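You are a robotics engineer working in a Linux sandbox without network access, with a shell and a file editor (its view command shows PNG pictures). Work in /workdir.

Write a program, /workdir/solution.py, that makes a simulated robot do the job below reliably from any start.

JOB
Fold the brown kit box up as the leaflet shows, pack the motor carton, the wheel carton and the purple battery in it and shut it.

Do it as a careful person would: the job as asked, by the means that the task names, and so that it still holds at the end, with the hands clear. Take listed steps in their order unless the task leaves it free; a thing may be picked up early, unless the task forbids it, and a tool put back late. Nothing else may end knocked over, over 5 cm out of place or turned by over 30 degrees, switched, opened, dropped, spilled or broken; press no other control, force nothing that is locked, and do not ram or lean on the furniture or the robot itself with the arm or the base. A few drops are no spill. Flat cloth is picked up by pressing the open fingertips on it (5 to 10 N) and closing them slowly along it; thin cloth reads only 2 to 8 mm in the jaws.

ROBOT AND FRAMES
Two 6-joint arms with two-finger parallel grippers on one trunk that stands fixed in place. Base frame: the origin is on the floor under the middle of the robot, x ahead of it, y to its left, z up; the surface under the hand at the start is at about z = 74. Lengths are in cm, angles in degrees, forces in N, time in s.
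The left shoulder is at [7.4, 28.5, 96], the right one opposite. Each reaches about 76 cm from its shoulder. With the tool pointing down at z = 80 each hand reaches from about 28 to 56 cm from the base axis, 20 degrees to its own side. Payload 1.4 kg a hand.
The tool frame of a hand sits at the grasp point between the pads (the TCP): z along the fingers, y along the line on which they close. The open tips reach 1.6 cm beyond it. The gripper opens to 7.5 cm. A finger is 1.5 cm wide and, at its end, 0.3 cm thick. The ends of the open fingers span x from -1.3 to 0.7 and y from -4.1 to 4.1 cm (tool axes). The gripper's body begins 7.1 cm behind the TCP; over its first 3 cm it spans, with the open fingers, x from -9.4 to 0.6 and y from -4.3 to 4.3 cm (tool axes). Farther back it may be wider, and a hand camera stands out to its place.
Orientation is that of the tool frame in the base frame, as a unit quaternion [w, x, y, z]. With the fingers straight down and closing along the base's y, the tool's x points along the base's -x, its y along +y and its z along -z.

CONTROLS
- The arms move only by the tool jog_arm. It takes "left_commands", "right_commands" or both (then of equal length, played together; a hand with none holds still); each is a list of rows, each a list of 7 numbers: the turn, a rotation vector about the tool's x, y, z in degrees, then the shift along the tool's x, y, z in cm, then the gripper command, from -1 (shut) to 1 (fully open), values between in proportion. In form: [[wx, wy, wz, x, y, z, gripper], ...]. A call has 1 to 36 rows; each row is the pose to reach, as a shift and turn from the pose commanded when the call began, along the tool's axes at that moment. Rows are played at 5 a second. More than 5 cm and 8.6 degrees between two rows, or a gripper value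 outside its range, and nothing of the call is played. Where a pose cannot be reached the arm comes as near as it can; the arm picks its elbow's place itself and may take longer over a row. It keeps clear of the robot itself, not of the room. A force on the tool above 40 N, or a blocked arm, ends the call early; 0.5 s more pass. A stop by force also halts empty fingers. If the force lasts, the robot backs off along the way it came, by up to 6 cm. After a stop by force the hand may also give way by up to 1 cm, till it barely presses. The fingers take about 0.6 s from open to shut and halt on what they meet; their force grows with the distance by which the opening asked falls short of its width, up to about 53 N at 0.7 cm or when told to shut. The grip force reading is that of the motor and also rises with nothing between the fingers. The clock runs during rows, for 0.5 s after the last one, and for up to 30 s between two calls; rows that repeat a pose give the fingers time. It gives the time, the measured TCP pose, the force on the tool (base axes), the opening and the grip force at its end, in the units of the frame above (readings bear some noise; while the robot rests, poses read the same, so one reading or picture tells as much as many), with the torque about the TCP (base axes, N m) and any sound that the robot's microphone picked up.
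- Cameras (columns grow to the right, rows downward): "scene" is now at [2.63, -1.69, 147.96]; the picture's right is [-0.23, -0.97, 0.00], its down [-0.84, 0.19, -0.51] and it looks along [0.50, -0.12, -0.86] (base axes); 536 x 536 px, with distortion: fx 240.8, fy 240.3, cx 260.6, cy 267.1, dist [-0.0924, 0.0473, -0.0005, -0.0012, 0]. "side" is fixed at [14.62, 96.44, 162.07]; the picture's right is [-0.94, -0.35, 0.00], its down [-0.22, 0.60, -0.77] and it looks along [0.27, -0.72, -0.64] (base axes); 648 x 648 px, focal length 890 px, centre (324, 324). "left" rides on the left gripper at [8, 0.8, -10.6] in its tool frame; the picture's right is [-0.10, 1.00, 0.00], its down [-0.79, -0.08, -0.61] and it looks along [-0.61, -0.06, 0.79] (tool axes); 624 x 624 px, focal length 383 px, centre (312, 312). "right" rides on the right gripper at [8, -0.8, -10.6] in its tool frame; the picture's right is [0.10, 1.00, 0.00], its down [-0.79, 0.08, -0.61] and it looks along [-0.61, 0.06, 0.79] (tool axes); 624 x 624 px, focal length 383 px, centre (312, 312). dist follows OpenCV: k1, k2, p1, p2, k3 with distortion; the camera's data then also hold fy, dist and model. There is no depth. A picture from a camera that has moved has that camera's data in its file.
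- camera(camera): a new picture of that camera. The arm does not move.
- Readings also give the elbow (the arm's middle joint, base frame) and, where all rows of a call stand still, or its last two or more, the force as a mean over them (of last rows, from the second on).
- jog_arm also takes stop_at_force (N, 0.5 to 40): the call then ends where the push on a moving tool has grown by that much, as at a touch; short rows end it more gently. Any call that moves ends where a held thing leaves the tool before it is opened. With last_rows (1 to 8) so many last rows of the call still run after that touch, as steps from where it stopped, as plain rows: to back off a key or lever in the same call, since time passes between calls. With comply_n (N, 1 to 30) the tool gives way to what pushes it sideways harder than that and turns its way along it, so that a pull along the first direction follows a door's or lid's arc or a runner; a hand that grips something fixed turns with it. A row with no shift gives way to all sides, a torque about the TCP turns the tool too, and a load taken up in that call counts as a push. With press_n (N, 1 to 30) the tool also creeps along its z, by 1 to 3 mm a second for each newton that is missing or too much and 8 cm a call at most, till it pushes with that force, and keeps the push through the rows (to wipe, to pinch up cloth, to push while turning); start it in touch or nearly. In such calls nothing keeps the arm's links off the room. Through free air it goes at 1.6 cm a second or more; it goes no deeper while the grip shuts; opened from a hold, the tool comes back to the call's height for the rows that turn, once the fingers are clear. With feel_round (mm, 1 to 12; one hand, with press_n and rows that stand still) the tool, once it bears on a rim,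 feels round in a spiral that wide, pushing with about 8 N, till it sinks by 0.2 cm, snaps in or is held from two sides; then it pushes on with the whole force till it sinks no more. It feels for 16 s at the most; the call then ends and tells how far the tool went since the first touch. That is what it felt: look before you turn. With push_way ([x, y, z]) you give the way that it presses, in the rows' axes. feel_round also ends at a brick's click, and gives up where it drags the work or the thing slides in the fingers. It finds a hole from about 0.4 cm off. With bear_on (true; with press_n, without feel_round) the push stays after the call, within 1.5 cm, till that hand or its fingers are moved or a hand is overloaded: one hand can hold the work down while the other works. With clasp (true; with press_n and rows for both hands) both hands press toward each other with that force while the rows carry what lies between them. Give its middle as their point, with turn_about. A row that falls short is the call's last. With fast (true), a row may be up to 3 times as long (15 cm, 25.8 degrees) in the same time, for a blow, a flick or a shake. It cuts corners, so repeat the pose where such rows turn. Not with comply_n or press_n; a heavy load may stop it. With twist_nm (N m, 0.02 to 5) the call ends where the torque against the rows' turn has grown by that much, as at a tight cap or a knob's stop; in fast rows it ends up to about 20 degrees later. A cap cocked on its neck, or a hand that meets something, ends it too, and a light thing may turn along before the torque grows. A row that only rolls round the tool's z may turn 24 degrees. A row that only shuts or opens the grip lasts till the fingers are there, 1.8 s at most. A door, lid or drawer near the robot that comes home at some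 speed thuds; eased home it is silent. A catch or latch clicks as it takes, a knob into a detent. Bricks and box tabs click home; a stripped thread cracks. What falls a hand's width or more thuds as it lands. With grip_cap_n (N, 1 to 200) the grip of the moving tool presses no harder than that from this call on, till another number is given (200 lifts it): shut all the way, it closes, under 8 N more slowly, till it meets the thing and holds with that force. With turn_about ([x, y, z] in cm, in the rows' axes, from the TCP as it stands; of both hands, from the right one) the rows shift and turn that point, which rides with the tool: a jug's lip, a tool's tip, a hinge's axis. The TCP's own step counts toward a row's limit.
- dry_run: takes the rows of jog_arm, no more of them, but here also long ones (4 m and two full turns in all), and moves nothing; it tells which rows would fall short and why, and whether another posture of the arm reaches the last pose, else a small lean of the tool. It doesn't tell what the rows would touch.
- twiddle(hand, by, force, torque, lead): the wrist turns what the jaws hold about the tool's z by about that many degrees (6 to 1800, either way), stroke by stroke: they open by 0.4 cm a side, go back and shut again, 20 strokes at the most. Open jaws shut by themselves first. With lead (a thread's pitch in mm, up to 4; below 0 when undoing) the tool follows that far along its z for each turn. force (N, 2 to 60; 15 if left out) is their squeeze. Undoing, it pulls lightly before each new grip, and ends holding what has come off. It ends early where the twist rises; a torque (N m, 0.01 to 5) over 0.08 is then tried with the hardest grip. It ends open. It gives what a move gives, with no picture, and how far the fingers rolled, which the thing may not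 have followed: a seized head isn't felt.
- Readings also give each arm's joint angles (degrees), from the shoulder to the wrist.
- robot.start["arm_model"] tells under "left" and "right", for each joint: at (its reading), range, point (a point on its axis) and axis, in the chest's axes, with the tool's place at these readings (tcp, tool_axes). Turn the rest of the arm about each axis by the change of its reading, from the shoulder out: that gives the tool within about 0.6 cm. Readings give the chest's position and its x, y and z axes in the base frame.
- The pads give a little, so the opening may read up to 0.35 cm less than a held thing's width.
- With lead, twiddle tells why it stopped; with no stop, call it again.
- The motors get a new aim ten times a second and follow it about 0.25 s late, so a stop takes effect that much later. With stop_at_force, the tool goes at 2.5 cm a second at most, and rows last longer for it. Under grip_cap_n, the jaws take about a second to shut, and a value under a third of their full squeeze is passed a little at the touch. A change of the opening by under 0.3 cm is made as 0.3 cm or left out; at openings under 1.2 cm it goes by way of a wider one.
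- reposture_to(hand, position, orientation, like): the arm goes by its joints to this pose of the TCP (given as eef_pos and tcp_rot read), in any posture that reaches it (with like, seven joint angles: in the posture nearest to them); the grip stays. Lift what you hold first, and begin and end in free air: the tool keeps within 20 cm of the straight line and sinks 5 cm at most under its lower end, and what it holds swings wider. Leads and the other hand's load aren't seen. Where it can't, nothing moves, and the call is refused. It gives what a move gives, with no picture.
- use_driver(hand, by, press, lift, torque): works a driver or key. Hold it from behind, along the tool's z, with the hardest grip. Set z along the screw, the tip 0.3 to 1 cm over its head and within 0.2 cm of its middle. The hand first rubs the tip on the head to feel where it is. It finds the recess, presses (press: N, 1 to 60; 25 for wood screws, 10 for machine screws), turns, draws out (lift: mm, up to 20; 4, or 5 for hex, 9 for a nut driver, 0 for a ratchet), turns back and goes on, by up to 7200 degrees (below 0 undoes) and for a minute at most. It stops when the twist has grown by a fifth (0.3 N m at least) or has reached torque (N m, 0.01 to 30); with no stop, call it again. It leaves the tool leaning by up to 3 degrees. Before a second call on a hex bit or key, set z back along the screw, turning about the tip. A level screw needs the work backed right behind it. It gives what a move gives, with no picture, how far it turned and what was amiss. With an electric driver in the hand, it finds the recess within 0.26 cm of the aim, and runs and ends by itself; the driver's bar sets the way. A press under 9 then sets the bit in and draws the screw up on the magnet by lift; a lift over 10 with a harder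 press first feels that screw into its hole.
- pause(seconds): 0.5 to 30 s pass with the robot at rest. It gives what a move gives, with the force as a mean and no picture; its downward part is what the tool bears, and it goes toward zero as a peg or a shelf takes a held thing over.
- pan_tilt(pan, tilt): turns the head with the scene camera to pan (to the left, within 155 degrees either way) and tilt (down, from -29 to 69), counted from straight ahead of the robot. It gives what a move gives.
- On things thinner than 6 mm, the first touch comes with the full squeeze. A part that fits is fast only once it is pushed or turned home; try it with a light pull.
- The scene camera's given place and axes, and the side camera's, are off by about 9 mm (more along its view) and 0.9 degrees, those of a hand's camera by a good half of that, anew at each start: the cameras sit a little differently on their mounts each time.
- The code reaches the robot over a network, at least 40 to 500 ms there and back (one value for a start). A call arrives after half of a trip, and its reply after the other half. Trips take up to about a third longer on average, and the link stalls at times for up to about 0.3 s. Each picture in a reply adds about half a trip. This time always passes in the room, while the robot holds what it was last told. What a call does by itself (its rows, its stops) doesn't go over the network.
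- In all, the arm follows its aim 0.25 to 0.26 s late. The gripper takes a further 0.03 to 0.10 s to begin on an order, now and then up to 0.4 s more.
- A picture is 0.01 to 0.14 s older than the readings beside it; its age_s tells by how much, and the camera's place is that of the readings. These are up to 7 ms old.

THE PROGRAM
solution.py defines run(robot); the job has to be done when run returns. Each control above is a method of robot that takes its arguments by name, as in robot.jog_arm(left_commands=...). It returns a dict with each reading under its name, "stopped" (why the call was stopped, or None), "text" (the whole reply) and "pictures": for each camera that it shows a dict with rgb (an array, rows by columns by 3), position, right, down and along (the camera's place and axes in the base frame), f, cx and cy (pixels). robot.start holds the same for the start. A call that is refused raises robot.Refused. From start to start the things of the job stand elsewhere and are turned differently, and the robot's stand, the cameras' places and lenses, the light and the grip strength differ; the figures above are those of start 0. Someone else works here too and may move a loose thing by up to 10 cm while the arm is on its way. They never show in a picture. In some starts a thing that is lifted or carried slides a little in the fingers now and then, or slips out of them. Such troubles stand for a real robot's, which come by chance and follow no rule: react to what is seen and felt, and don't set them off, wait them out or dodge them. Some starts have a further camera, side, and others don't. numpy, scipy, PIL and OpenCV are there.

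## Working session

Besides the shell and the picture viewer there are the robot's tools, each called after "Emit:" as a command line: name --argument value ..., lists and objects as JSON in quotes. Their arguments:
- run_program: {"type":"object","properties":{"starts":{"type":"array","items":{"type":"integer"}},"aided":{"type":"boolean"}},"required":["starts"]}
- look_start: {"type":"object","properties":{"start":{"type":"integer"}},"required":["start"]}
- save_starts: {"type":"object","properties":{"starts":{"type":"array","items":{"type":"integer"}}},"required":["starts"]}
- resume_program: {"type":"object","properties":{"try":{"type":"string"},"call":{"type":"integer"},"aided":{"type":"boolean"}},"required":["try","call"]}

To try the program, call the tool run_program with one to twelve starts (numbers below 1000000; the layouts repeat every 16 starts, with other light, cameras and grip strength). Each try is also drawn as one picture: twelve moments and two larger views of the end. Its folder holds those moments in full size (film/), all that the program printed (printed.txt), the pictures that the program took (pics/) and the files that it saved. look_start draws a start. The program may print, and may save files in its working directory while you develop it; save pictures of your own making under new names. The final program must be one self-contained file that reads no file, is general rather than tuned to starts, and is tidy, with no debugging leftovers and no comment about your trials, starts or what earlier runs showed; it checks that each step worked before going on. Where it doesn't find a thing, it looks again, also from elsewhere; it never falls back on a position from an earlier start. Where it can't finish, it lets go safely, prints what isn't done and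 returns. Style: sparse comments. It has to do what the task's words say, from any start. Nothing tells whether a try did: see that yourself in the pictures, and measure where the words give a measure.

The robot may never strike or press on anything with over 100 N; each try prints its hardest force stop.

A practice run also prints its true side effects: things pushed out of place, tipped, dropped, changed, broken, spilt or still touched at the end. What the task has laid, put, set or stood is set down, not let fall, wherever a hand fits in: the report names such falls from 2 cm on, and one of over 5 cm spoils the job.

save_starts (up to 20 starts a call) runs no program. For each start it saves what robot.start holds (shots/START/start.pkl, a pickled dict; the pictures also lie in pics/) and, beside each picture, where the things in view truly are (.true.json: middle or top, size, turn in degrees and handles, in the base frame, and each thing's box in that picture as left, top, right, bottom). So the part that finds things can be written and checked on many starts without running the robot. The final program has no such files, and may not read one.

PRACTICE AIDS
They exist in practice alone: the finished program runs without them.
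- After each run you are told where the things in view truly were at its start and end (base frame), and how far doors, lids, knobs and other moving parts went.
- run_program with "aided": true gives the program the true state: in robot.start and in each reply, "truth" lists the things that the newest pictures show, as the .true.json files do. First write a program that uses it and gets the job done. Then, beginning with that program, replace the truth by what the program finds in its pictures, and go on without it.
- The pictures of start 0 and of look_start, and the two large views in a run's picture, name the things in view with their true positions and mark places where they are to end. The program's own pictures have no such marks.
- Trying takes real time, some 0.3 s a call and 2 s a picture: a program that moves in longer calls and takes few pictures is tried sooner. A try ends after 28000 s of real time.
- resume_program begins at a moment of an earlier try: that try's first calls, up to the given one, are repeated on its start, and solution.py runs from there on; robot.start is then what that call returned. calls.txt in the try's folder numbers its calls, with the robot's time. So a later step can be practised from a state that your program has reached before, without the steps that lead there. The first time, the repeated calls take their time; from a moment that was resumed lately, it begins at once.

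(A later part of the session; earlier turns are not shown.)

View /workdir/tmp/all_side.png

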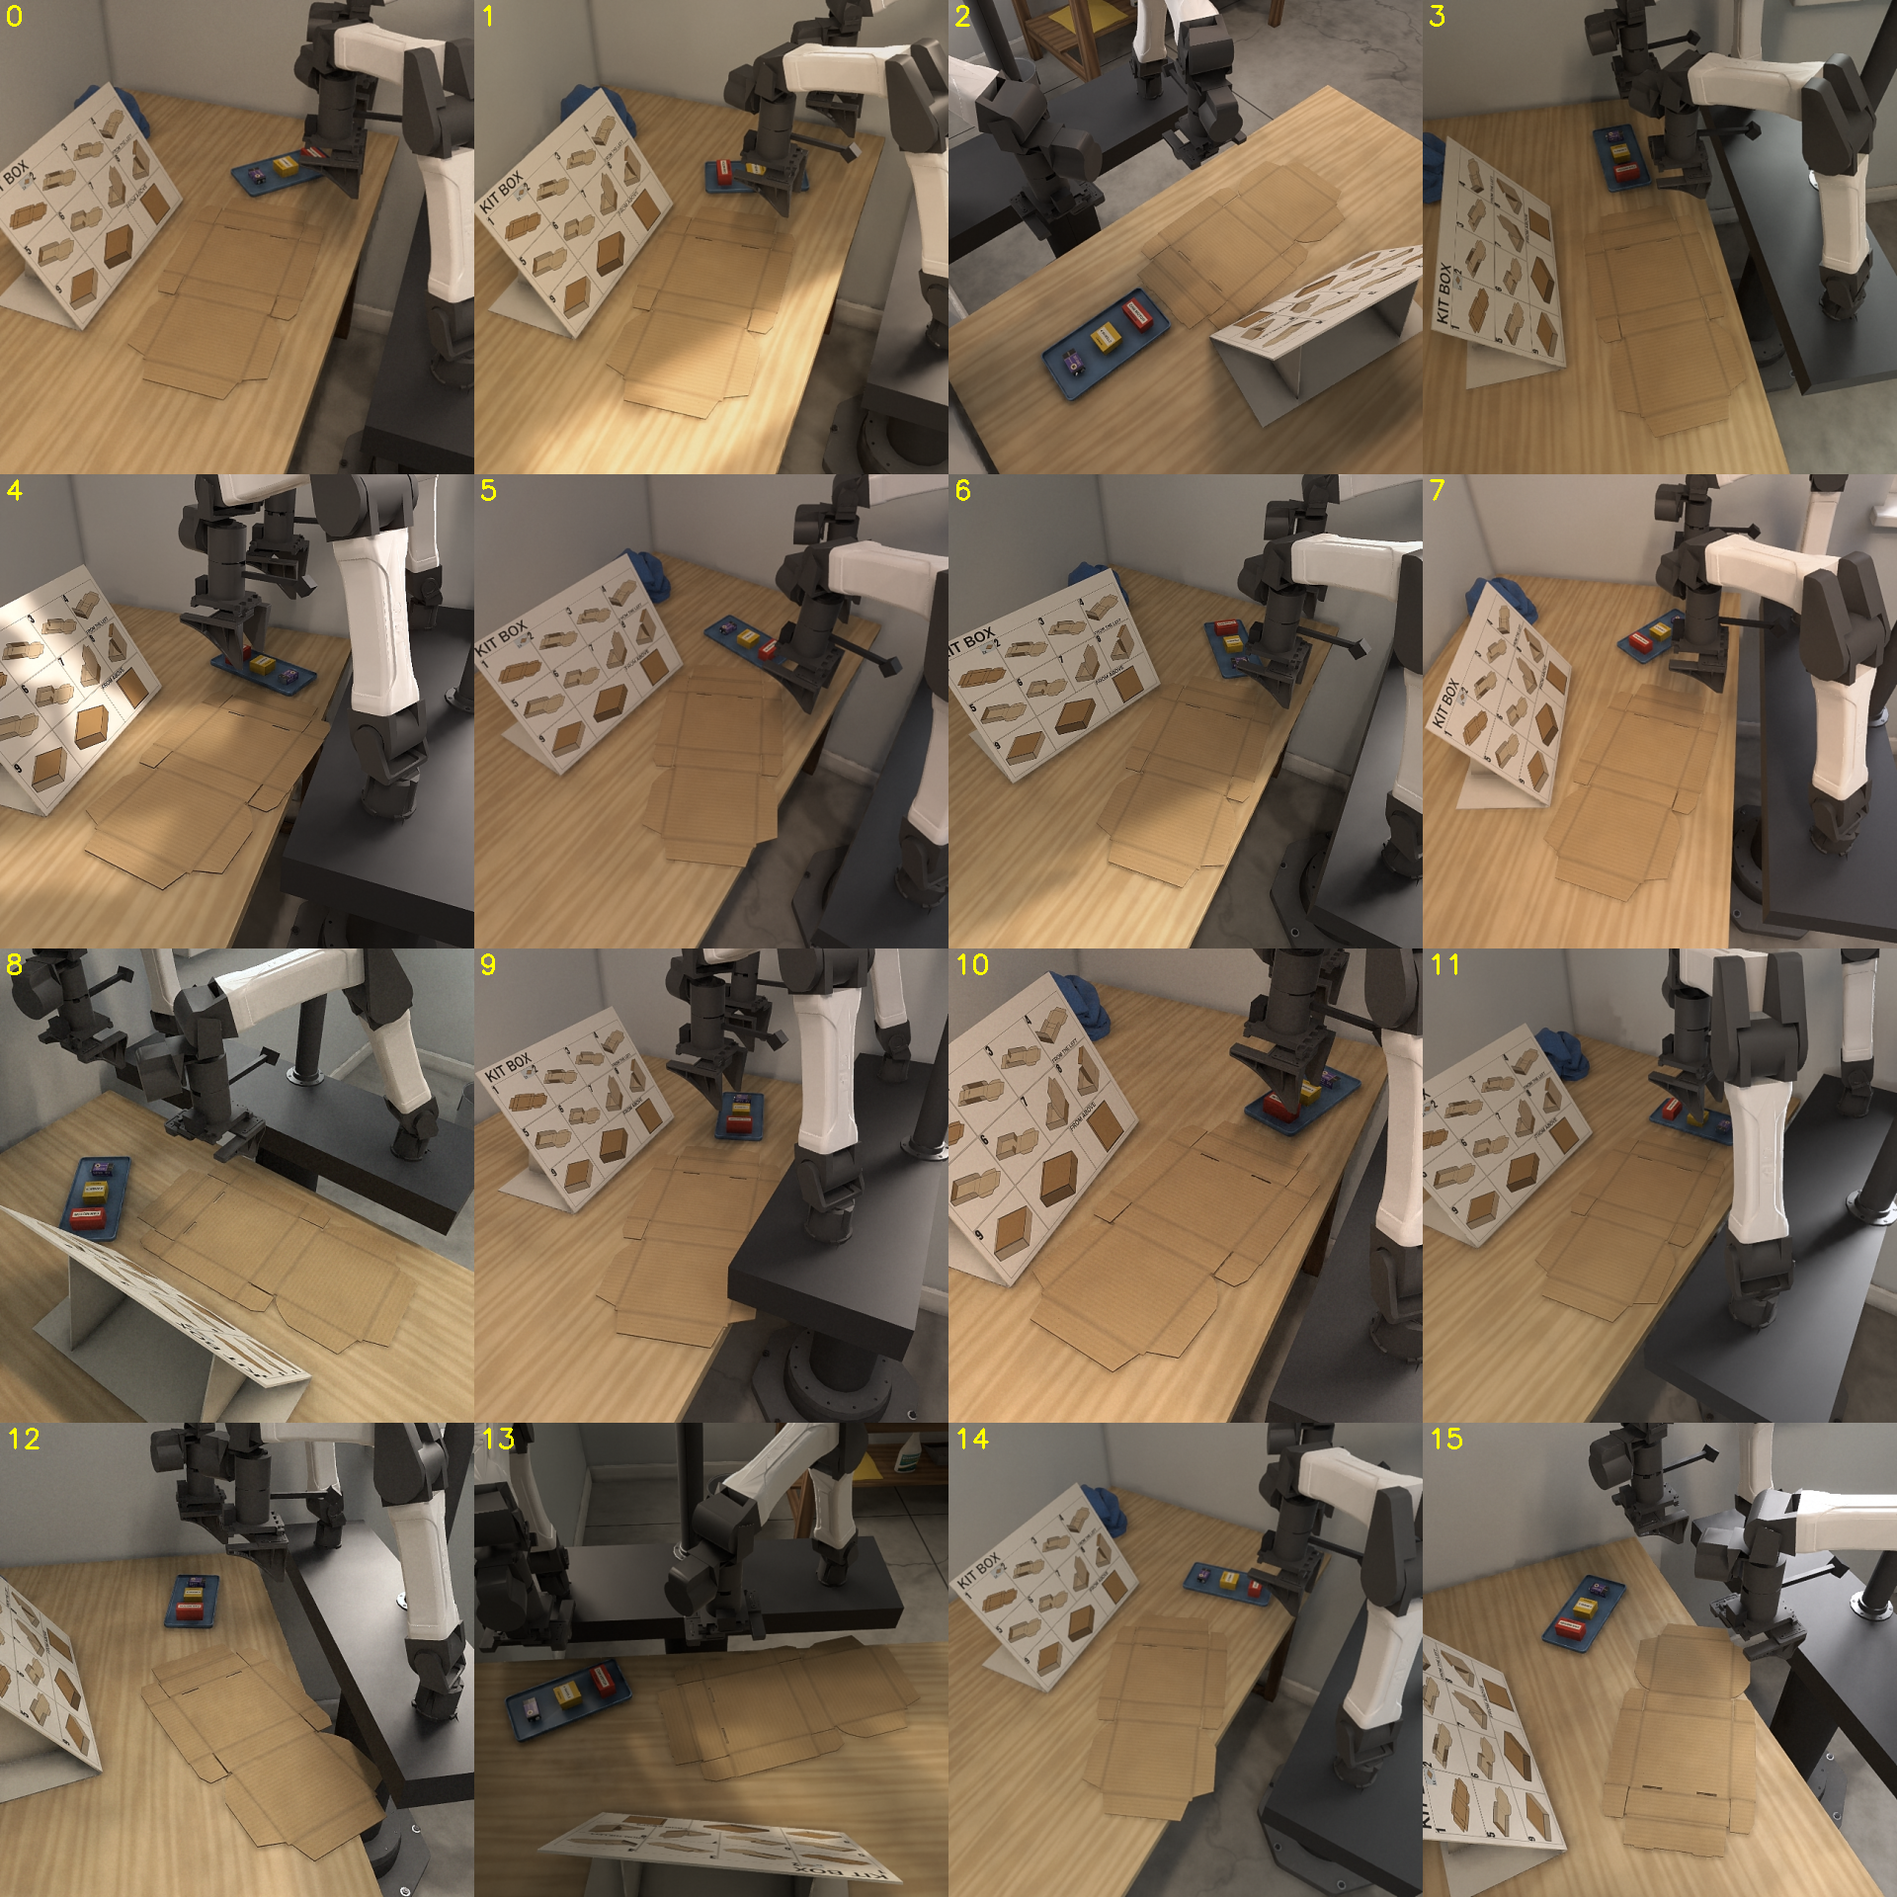

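View /workdir/tmp/all_scene.png

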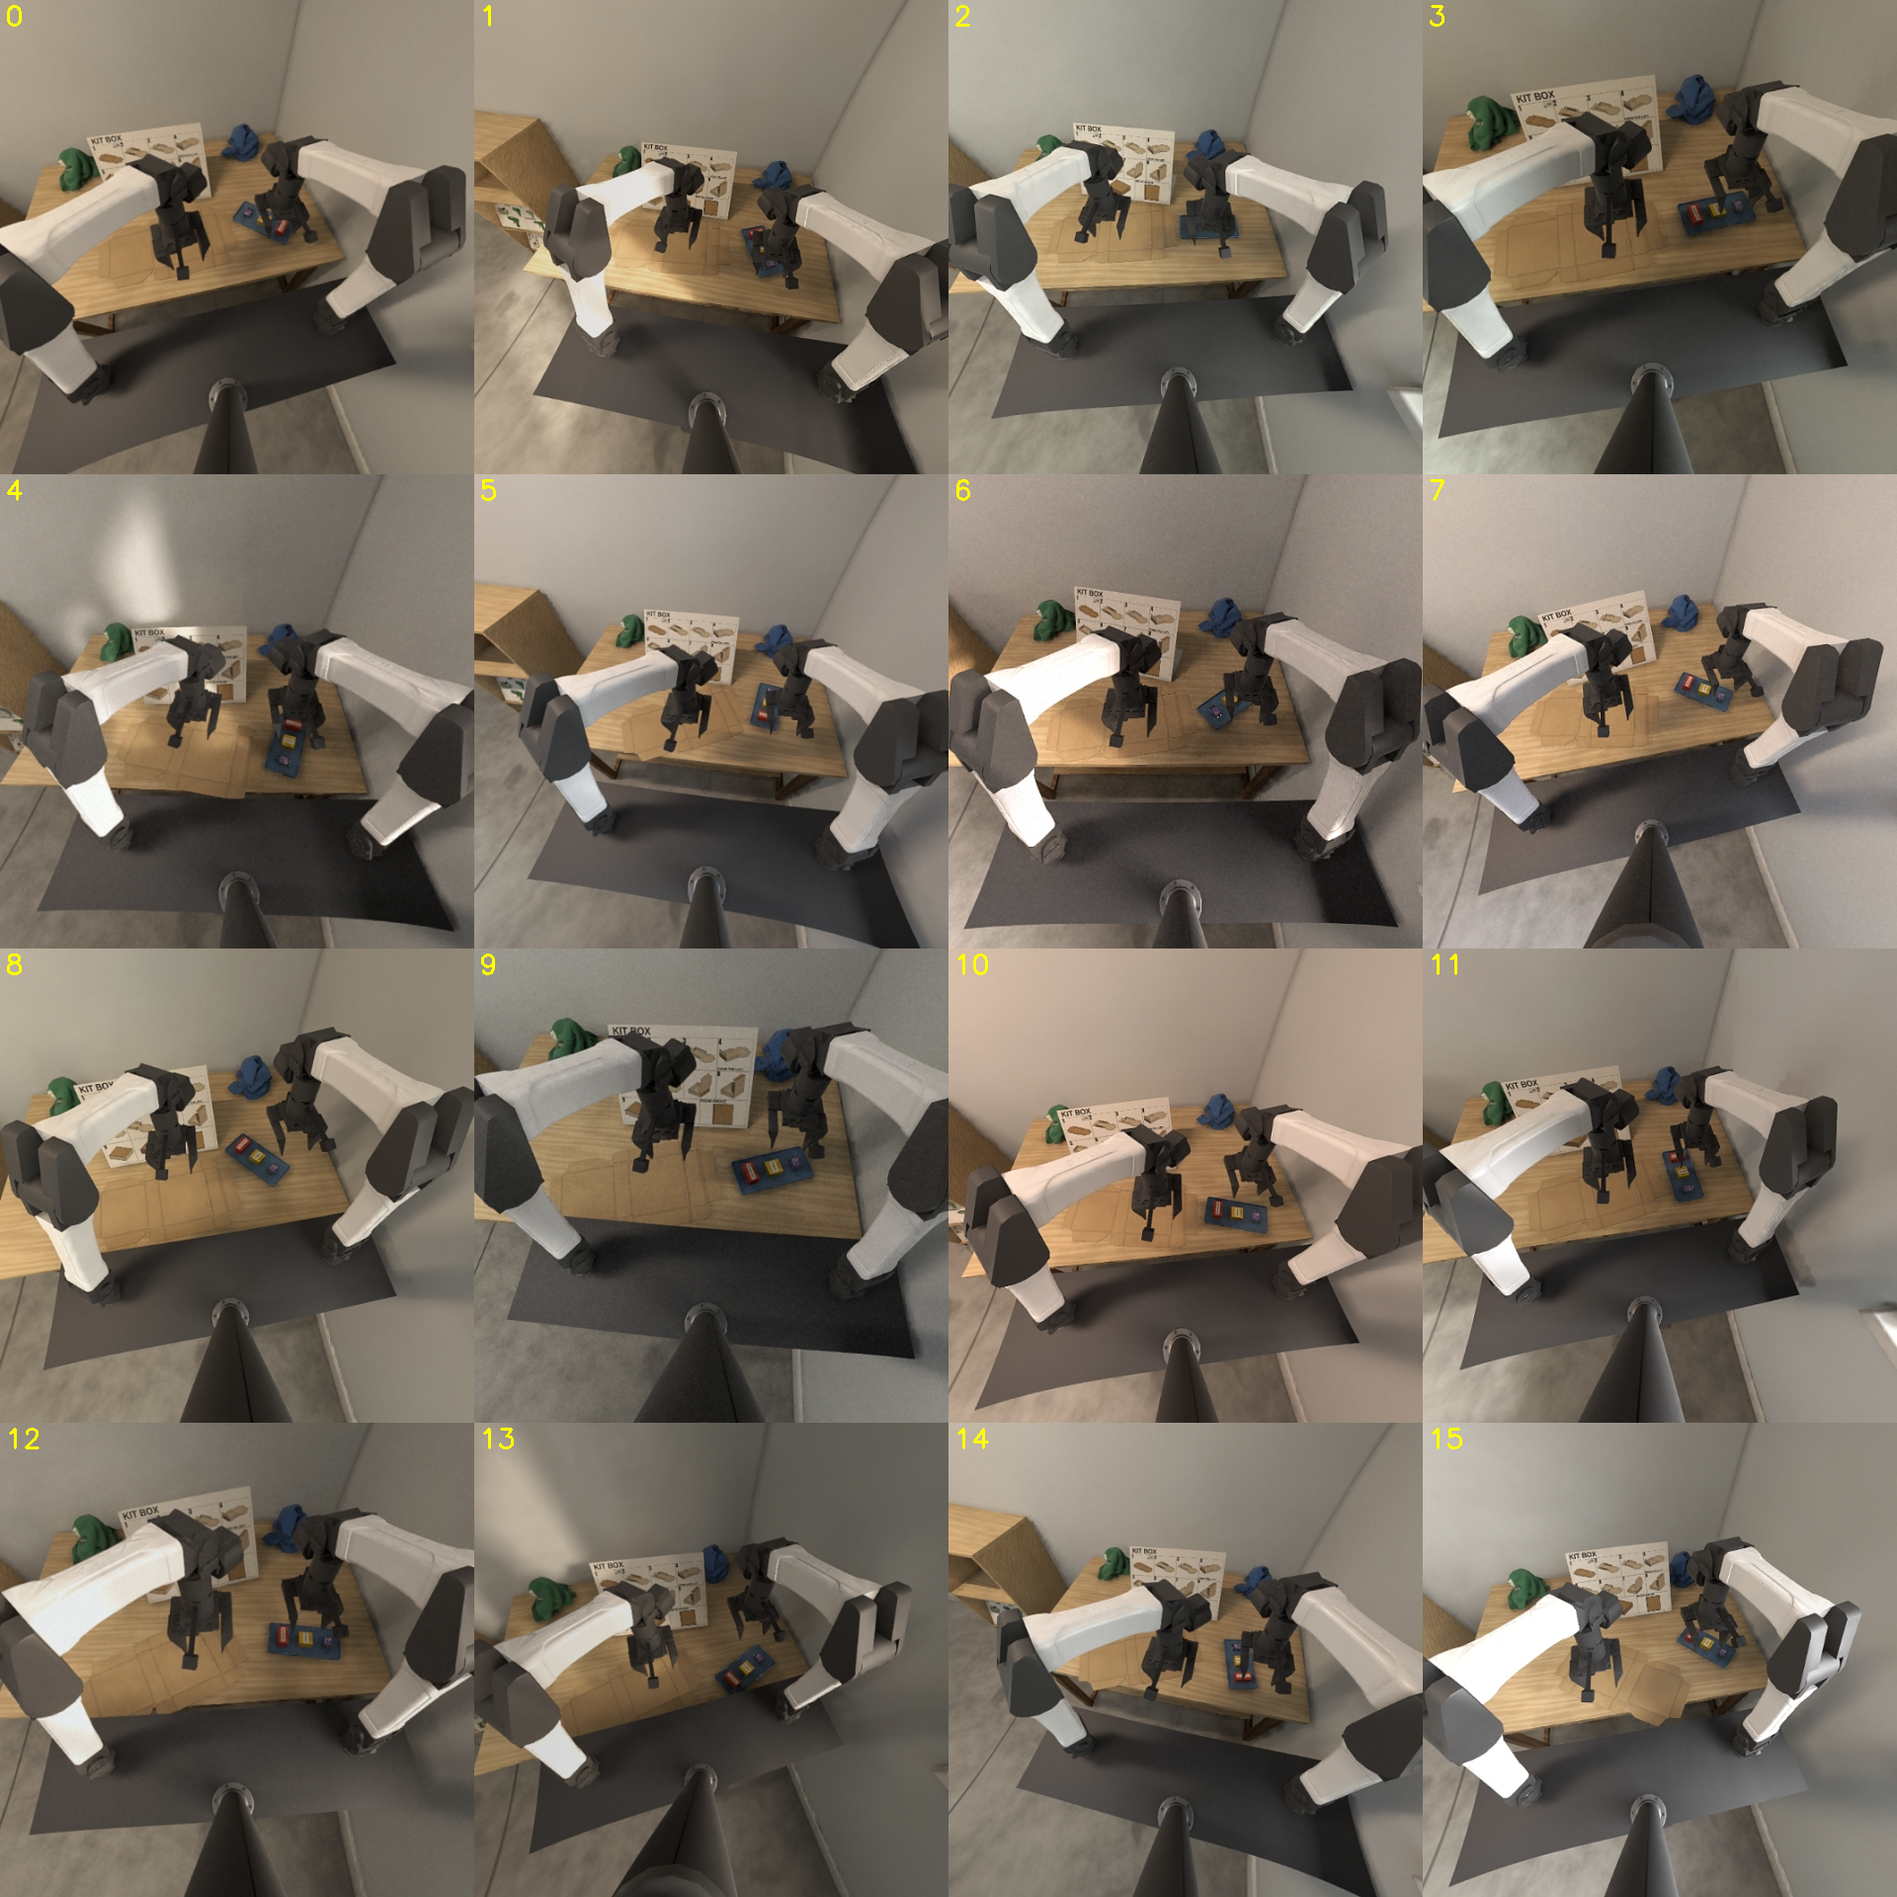

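```bash
cd /workdir; python3 -c "
import pickle, numpy as np, cv2
from PIL import Image
d=pickle.load(open('shots/6/start.pkl','rb'))
im=d['pictures']['side']['rgb'][110:440,0:300]
Image.fromarray(cv2.resize(im,None,fx=4,fy=4,interpolation=cv2.INTER_CUBIC)).save('tmp/a.png')
d=pickle.load(open('shots/10/start.pkl','rb'))
im=d['pictures']['side']['rgb'][220:600,90:540]
Image.fromarray(cv2.resize(im,None,fx=3,fy=3,interpolation=cv2.INTER_CUBIC)).save('tmp/b.png')
"
```

```text
(no output)
```

View /workdir/tmp/a.png

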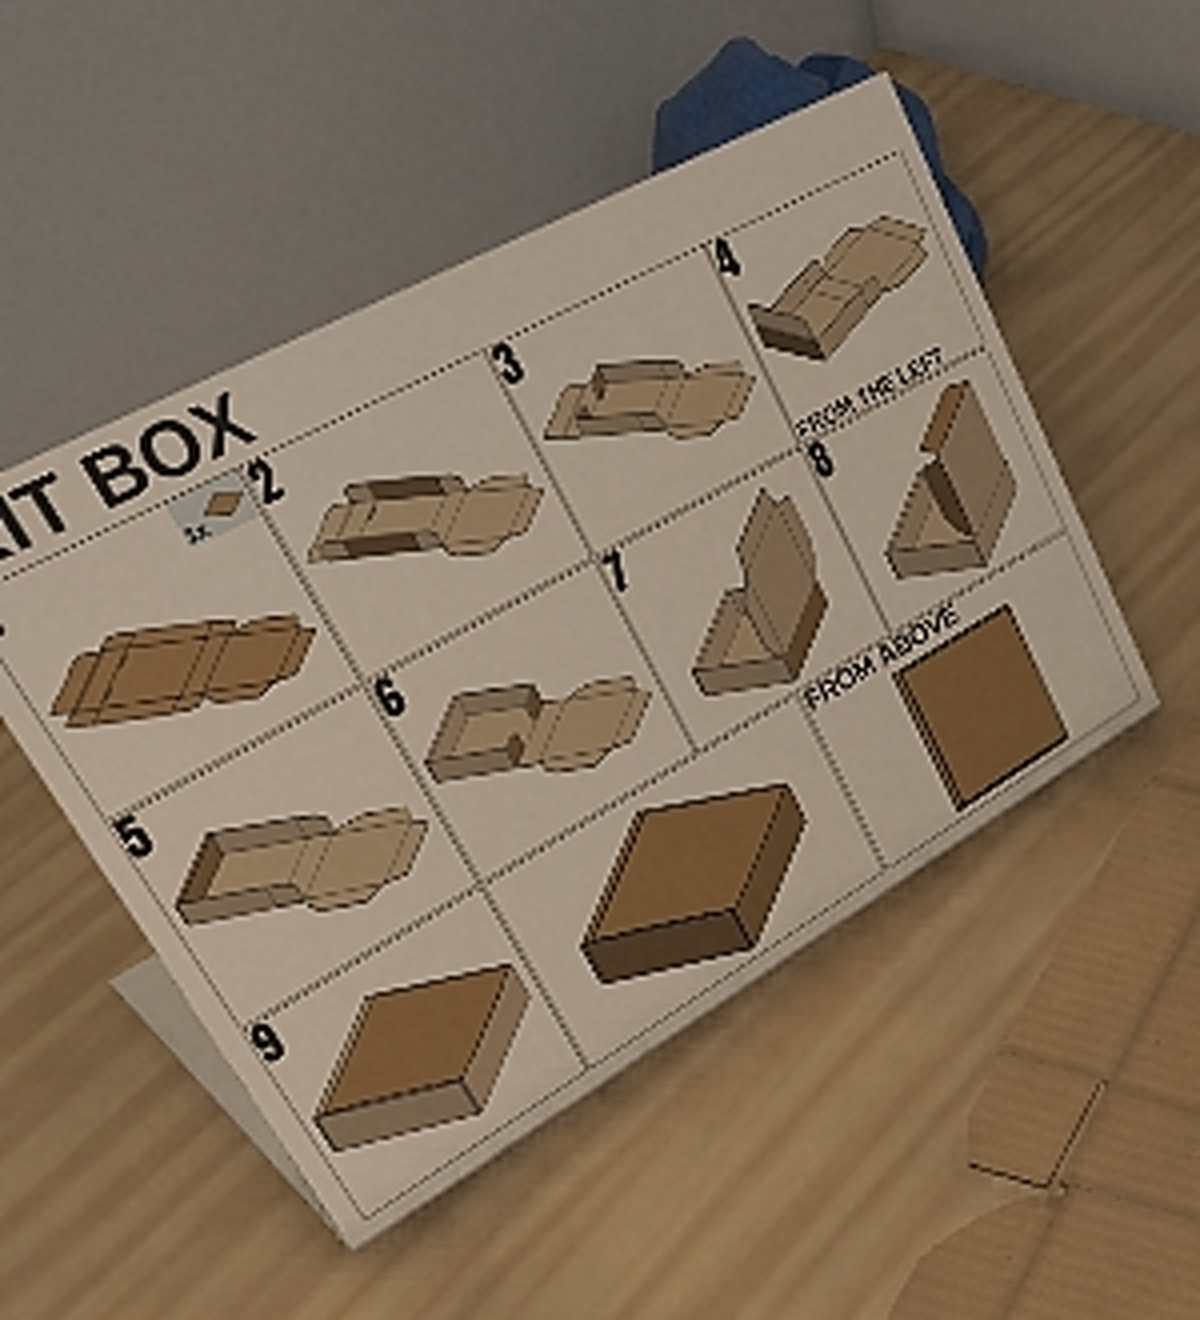

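View /workdir/tmp/b.png

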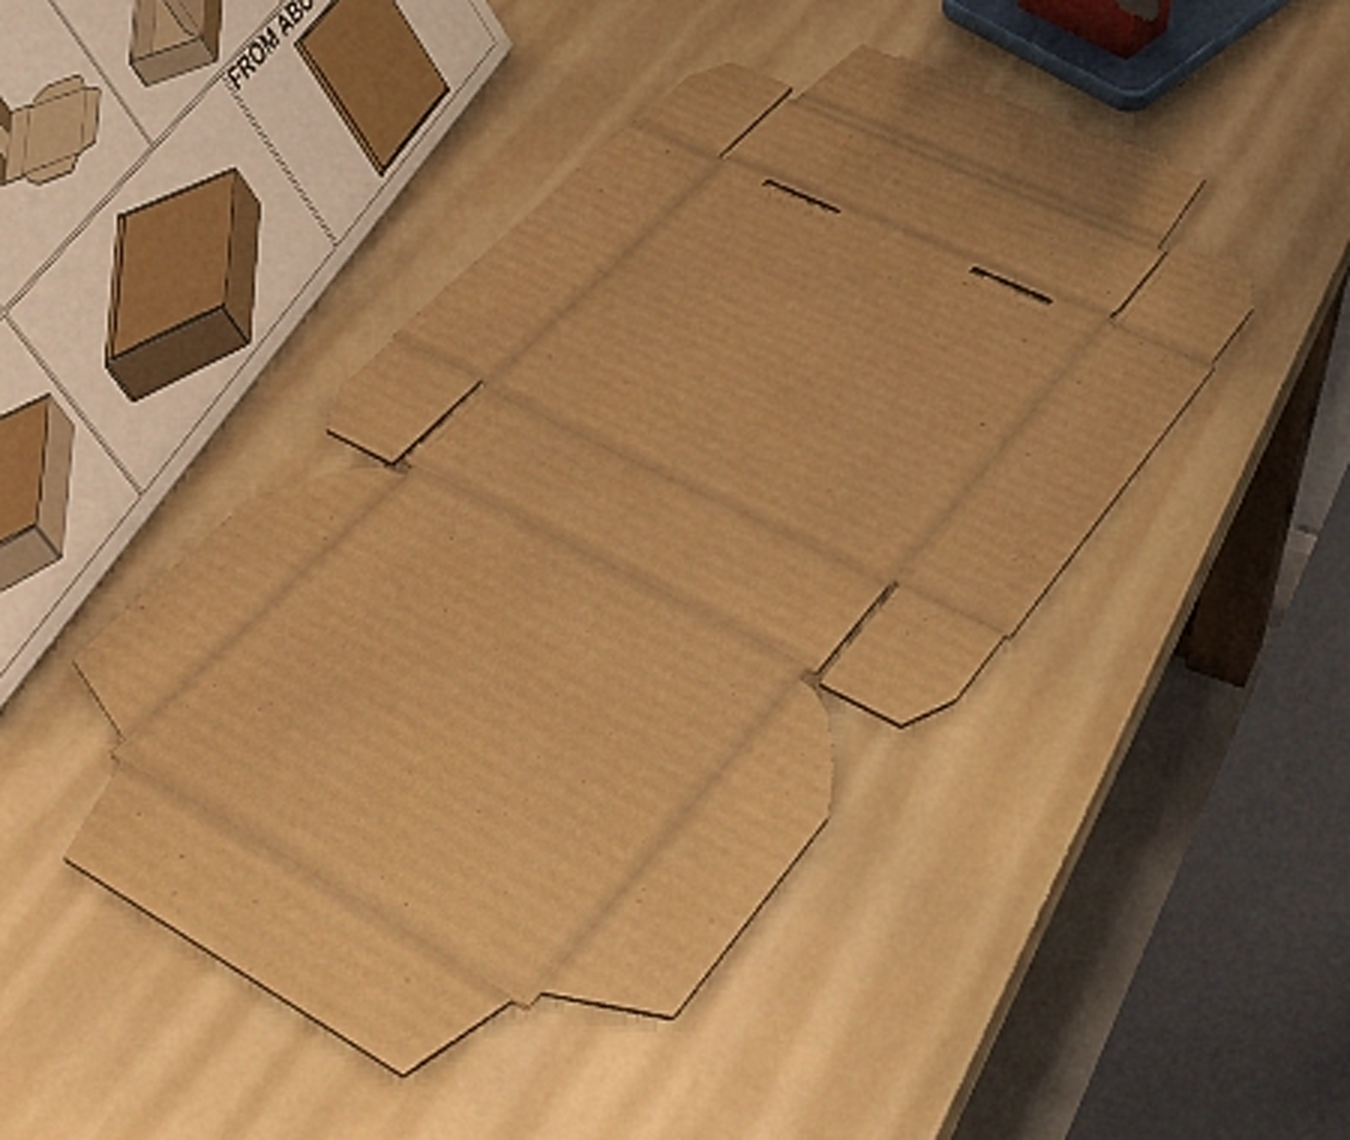

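```bash
cd /workdir; mkdir -p dev; cat > dev/base0.py <<'EOF'
import numpy as np, cv2, pickle, time
from scipy.spatial.transform import Rotation as Rot

def quat_R(q):
    return Rot.from_quat([q[1], q[2], q[3], q[0]]).as_matrix()
def R_quat(R):
    q = Rot.from_matrix(R).as_quat()
    return [q[3], q[0], q[1], q[2]]
def rot(axis, deg):
    a = np.asarray(axis, float)
    return Rot.from_rotvec(a / np.linalg.norm(a) * np.radians(deg)).as_matrix()
X, Y, Z = np.eye(3)
DOWN = np.diag([-1.0, 1.0, -1.0])

class Bot:
    def __init__(s, robot):
        s.r = robot
        s.last = robot.start
        s.cmd = {h: s.pose(h) for h in ('left', 'right')}
        s.grip = {h: s.last[h + '_finger_gap'] / 3.75 - 1 for h in ('left', 'right')}
        s.log = []
    def pose(s, h):
        return np.array(s.last[h + '_eef_pos'], float), quat_R(s.last[h + '_tcp_rot'])
    def take(s, r, tag=''):
        s.last = r
        s.log.append((tag, {k: v for k, v in r.items() if k != 'pictures'}, {h: (s.cmd[h][0].copy(), s.cmd[h][1].copy()) for h in s.cmd}))
        return r
    def go(s, step=2.0, turn=6.0, hold=0, **kw):
        tg = {h: kw.pop(h) for h in ('left', 'right') if h in kw}
        n = 1
        for h, t in tg.items():
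            p0, R0 = s.cmd[h]
            n = max(n, np.linalg.norm(t[0] - p0) / step, np.degrees(Rot.from_matrix(R0.T @ t[1]).magnitude()) / turn)
        n = int(np.ceil(n))
        path = {}
        for h, t in tg.items():
            p0, R0 = s.cmd[h]
            rv = Rot.from_matrix(R0.T @ t[1]).as_rotvec()
            g = t[2] if len(t) > 2 else s.grip[h]
            path[h] = [(p0 + (t[0] - p0) * i / n, R0 @ Rot.from_rotvec(rv * i / n).as_matrix(), g) for i in list(range(1, n + 1)) + [n] * hold]
        return s.play(path, **kw)
    def play(s, path, **kw):
        n = len(next(iter(path.values())))
        for a in range(0, n, 36):
            args = {}
            for h, P in path.items():
                p0, R0 = s.cmd[h]
                args[h + '_commands'] = [[*map(float, np.degrees(Rot.from_matrix(R0.T @ R).as_rotvec())), *map(float, R0.T @ (p - p0)), float(np.clip(g, -1, 1))] for p, R, g in P[a:a + 36]]
            r = s.r.jog_arm(**args, **kw)
            for h, P in path.items():
                p, R, g = P[a:a + 36][-1]
                s.cmd[h] = (np.array(p, float), R); s.grip[h] = g
            s.take(r)
            if r['stopped']:
                print('STOP', r['stopped'])
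                for h in path: s.cmd[h] = s.pose(h)
                break
        return r
    def cam(s, c):
        r = s.r.camera(camera=c)
        return r
EOF
cat > dev/e1.py <<'EOF'
def run(robot):
    b = Bot(robot)
    def show(r):
        print(r['text']); print([k for k in r], list(r.get('pictures', {})))
        for h in ('left','right'):
            p,R=b.pose(h); print(h,'err', np.round(p-b.cmd[h][0],2), np.round(np.degrees(Rot.from_matrix(R@b.cmd[h][1].T).as_rotvec()),2))
    r = b.go(left=(np.array([42., 8, 100]), rot(Y, -20) @ DOWN)); show(r)
    r = b.cam('left'); print(r['text'], list(r)); print(r.get('truth'))
    r = b.go(left=(np.array([58., 8, 98]), rot(Y, -75) @ DOWN)); show(r)
    b.cam('left')
    r = b.go(left=(np.array([62., 14, 92]), rot(Y, -85) @ DOWN)); show(r)
    b.cam('left')
    r = b.go(left=(np.array([62., -2, 92]), rot(Y, -85) @ DOWN)); show(r)
    b.cam('left')
    r = b.go(left=(np.array([42., 10, 100]), rot(Y, -35) @ DOWN)); show(r)
    b.cam('left')
    r = b.go(left=(np.array([42., 24, 95]), rot(Y, -35) @ DOWN)); show(r)
    b.cam('left')
    r = b.go(left=(np.array([42., 0, 95]), rot(Y, -35) @ DOWN)); show(r)
    b.cam('left')
    r = b.go(left=(np.array([25., 40, 100]), DOWN), right=(np.array([25., -40, 100]), DOWN)); show(r)
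    b.cam('scene')
    print(robot.dry_run(left_commands=[[0,0,0,-60,0,0,1]])['text'])
    print(robot.dry_run(left_commands=[[0,0,0,-60,0,0,1]]))
    print(robot.pause(seconds=0.5))
EOF
cat dev/base0.py dev/e1.py > solution.py
```

```text
(no output)
```

Emit:
run_program --starts '[0]' --aided true

```text
start 0: the program ran to its end; ended at 25 s after 19 calls; force stops 0; side effects: none; picture: runs/002_start0/film.png
truly, at the start (base frame, cm): brown kit box middle [47.5, 4.8, 74.1], turned 3.0 degrees; motor carton middle [43.5, -32.7, 75.9], turned 139.0 degrees; brown kit box inside top [47.5, 5.0, 74.3], turned 3.0 degrees; wheel carton middle [48.7, -27.3, 75.6], turned 139.0 degrees; purple battery middle [53.9, -21.9, 75.2], turned 134.0 degrees; brown kit box left side middle [35.9, 4.3, 74.1], turned to 0.0 degrees (shut 90.0, open 0.0); brown kit box left front ear middle [36.5, -6.9, 74.1], turned to -0.0 degrees (shut 90.0, open 0.0); brown kit box left back ear middle [35.5, 15.3, 74.1], turned to 0.0 degrees (shut 90.0, open 0.0); blue parts tray middle [48.7, -27.3, 74.6], turned 137.0 degrees; brown kit box inner wall middle [48.2, -11.7, 74.1], turned to 0.0 degrees (shut 90.0, open 0.0); brown kit box wall top middle [48.1, -9.0, 74.1], turned to -0.0 degrees (shut 90.0, open 0.0); brown kit box front wall middle [48.0, -6.2, 74.1], turned to -0.0 degrees (shut 90.0, open 0.0); brown kit box back wall middle [47.0, 15.9, 74.1], turned to -0.0 degrees (shut 90.0, open 0.0); brown kit box left lid wing middle [36.0, 26.3, 74.1], turned to 0.0 degrees (shut 90.0, open 0.0); brown kit box lid middle [46.5, 26.4, 74.1], turned to 0.0 degrees (shut 90.0, open 0.0); brown kit box right side middle [59.0, 5.3, 74.1], turned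 to 0.0 degrees (shut 90.0, open 0.0)
truly, at the end (base frame, cm): brown kit box middle [47.5, 4.8, 74.1], turned 3.0 degrees; motor carton middle [43.5, -32.7, 75.9], turned 139.0 degrees; brown kit box inside top [47.5, 5.0, 74.3], turned 3.0 degrees; wheel carton middle [48.7, -27.3, 75.6], turned 139.0 degrees; purple battery middle [53.9, -21.9, 75.2], turned 134.0 degrees; brown kit box left lid wing middle [36.0, 26.3, 74.1], turned to 0.0 degrees (shut 90.0, open 0.0); brown kit box lid flap middle [46.1, 36.5, 74.1], turned to 0.0 degrees (shut 90.0, open 0.0); brown kit box lid middle [46.5, 26.4, 74.1], turned to 0.0 degrees (shut 90.0, open 0.0); brown kit box left back ear middle [35.5, 15.3, 74.1], turned to 0.0 degrees (shut 90.0, open 0.0); blue parts tray middle [48.7, -27.3, 74.6], turned 137.0 degrees; brown kit box back wall middle [47.0, 15.9, 74.1], turned to -0.0 degrees (shut 90.0, open 0.0); brown kit box right lid wing middle [57.0, 27.2, 74.1], turned to 0.0 degrees (shut 90.0, open 0.0); brown kit box left front ear middle [36.5, -6.9, 74.1], turned to -0.0 degrees (shut 90.0, open 0.0); brown kit box inner wall middle [48.2, -11.7, 74.1], turned to 0.0 degrees (shut 90.0, open 0.0); brown kit box left side middle [35.9, 4.3, 74.1], turned to 0.0 degrees (shut 90.0, open 0.0)
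truly, parts that move: brown kit box left side turns from 90 (shut) to 0 (open) degrees: 0 at the start, 0 to 0 on the way, 0 at the end; brown kit box left front ear turns from 90 (shut) to 0 (open) degrees: -0 at the start, -0 to -0 on the way, -0 at the end; brown kit box left back ear turns from 90 (shut) to 0 (open) degrees: 0 at the start, 0 to 0 on the way, 0 at the end; brown kit box inner wall turns from 90 (shut) to 0 (open) degrees: 0 at the start, 0 to 0 on the way, 0 at the end; brown kit box wall top turns from 90 (shut) to 0 (open) degrees: -0 at the start, -0 to -0 on the way, -0 at the end; brown kit box front wall turns from 90 (shut) to 0 (open) degrees: -0 at the start, -0 to -0 on the way, -0 at the end; brown kit box back wall turns from 90 (shut) to 0 (open) degrees: -0 at the start, -0 to -0 on the way, -0 at the end; brown kit box left lid wing turns from 90 (shut) to 0 (open) degrees: 0 at the start, 0 to 0 on the way, 0 at the end
p_z': [74.0, 74.3]}, {'name': 'motor carton', 'centre': [43.5, -32.7, 75.9], 'size': [6.2, 3.2, 3.0], 'yaw': 139.0, 'tilt': 0, 'foot_top_z': [74.4, 77.4]}, {'name': 'brown kit box inside', 'top': [47.5, 5.0, 74.3], 'size': [15.6, 13.6], 'yaw': 3.0}, {'name': 'wheel carton', 'centre': [48.7, -27.3, 75.6], 'size': [4.4, 4.4, 2.4], 'yaw': 139.0, 'tilt': 0, 'foot_top_z': [74.4, 76.8]}, {'name': 'purple battery', 'centre': [53.9, -21.9, 75.2], 'size': [4.8, 2.6, 1.7], 'yaw': 134.0, 'tilt': 0, 'foot_top_z': [74.4, 76.1]}, {'name': 'brown kit box left lid wing', 'centre': [36.0, 26.3, 74.1], 'handles': [[34.6, 27.3, 74.1]], 'moves': 'turns', 'axis': [-0.05, 1.0, 0.0], 'pivot': [37.8, 26.0, 74.1], 'now': 0.0, 'shut_open': [90.0, 0.0]}, {'name': 'brown kit box lid flap', 'centre': [46.1, 36.5, 74.1], 'handles': [[46.0, 37.7,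 74.1]], 'moves': 'turns', 'axis': [1.0, 0.05, 0.0], 'pivot': [46.1, 34.6, 74.1], 'now': 0.0, 'shut_open': [90.0, 0.0]}, {'name': 'brown kit box lid', 'centre': [46.5, 26.4, 74.1], 'moves': 'turns', 'axis': [1.0, 0.05, 0.0], 'pivot': [46.9, 18.3, 74.1], 'now': 0.0, 'shut_open': [90.0, 0.0]}, {'name': 'brown kit box left back ear', 'centre': [35.5, 15.3, 74.1], 'handles': [[36.3, 17.4, 74.1]], 'moves': 'turns', 'axis': [1.0, 0.05, 0.0], 'pivot': [35.5, 12.6, 74.1], 'now': 0.0, 'shut_open': [90.0, 0.0]}, {'name': 'blue parts tray', 'centre': [48.7, -27.3, 74.6], 'size': [11.5, 24.0, 1.2], 'yaw': 137.0, 'tilt': 0, 'foot_top_z': [74.0, 75.2]}, {'name': 'brown kit box back wall', 'centre': [47.0, 15.9, 74.1], 'moves': 'turns', 'axis': [1.0, 0.05, 0.0], 'pivot': [47.1, 13.5, 74.1], 'now': -0.0, 'shut_open': [90.0, 0.0]}, {'name': 'brown kit box right lid wing', 'centre': [57.0, 27.2, 74.1], 'handles': [[58.3, 28.4, 74.1]], 'moves': 'turns', 'axis': [0.05, -1.0, 0.0], 'pivot': [55.2, 26.8, 74.1], 'now': 0.0, 'shut_open': [90.0, 0.0]}, {'name': 'brown kit box left front ear', 'centre': [36.5, -6.9, 74.1], 'handles': [[37.5, -9.2, 74.1]], 'moves': 'turns', 'axis': [-1.0, -0.05, 0.0], 'pivot': [36.3, -4.0, 74.1], 'now': -0.0, 'shut_open': [90.0, 0.0]}, {'name': 'brown kit box inner wall', 'centre': [48.2, -11.7, 74.1], 'handles': [[48.3, -13.2, 74.1]], 'moves': 'turns', 'axis': [-1.0, -0.05, 0.0], 'pivot': [48.1, -9.3, 74.1], 'now': 0.0, 'shut_open': [90.0, 0.0]}, {'name': 'brown kit box left side', 'centre': [35.9, 4.3, 74.1], 'moves': 'turns', 'axis': [-0.05, 1.0, 0.0], 'pivot': [38.3, 4.4, 74.1], 'now': 0.0, 'shut_open': [90.0, 0.0]}], 'pictures': {}}
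```

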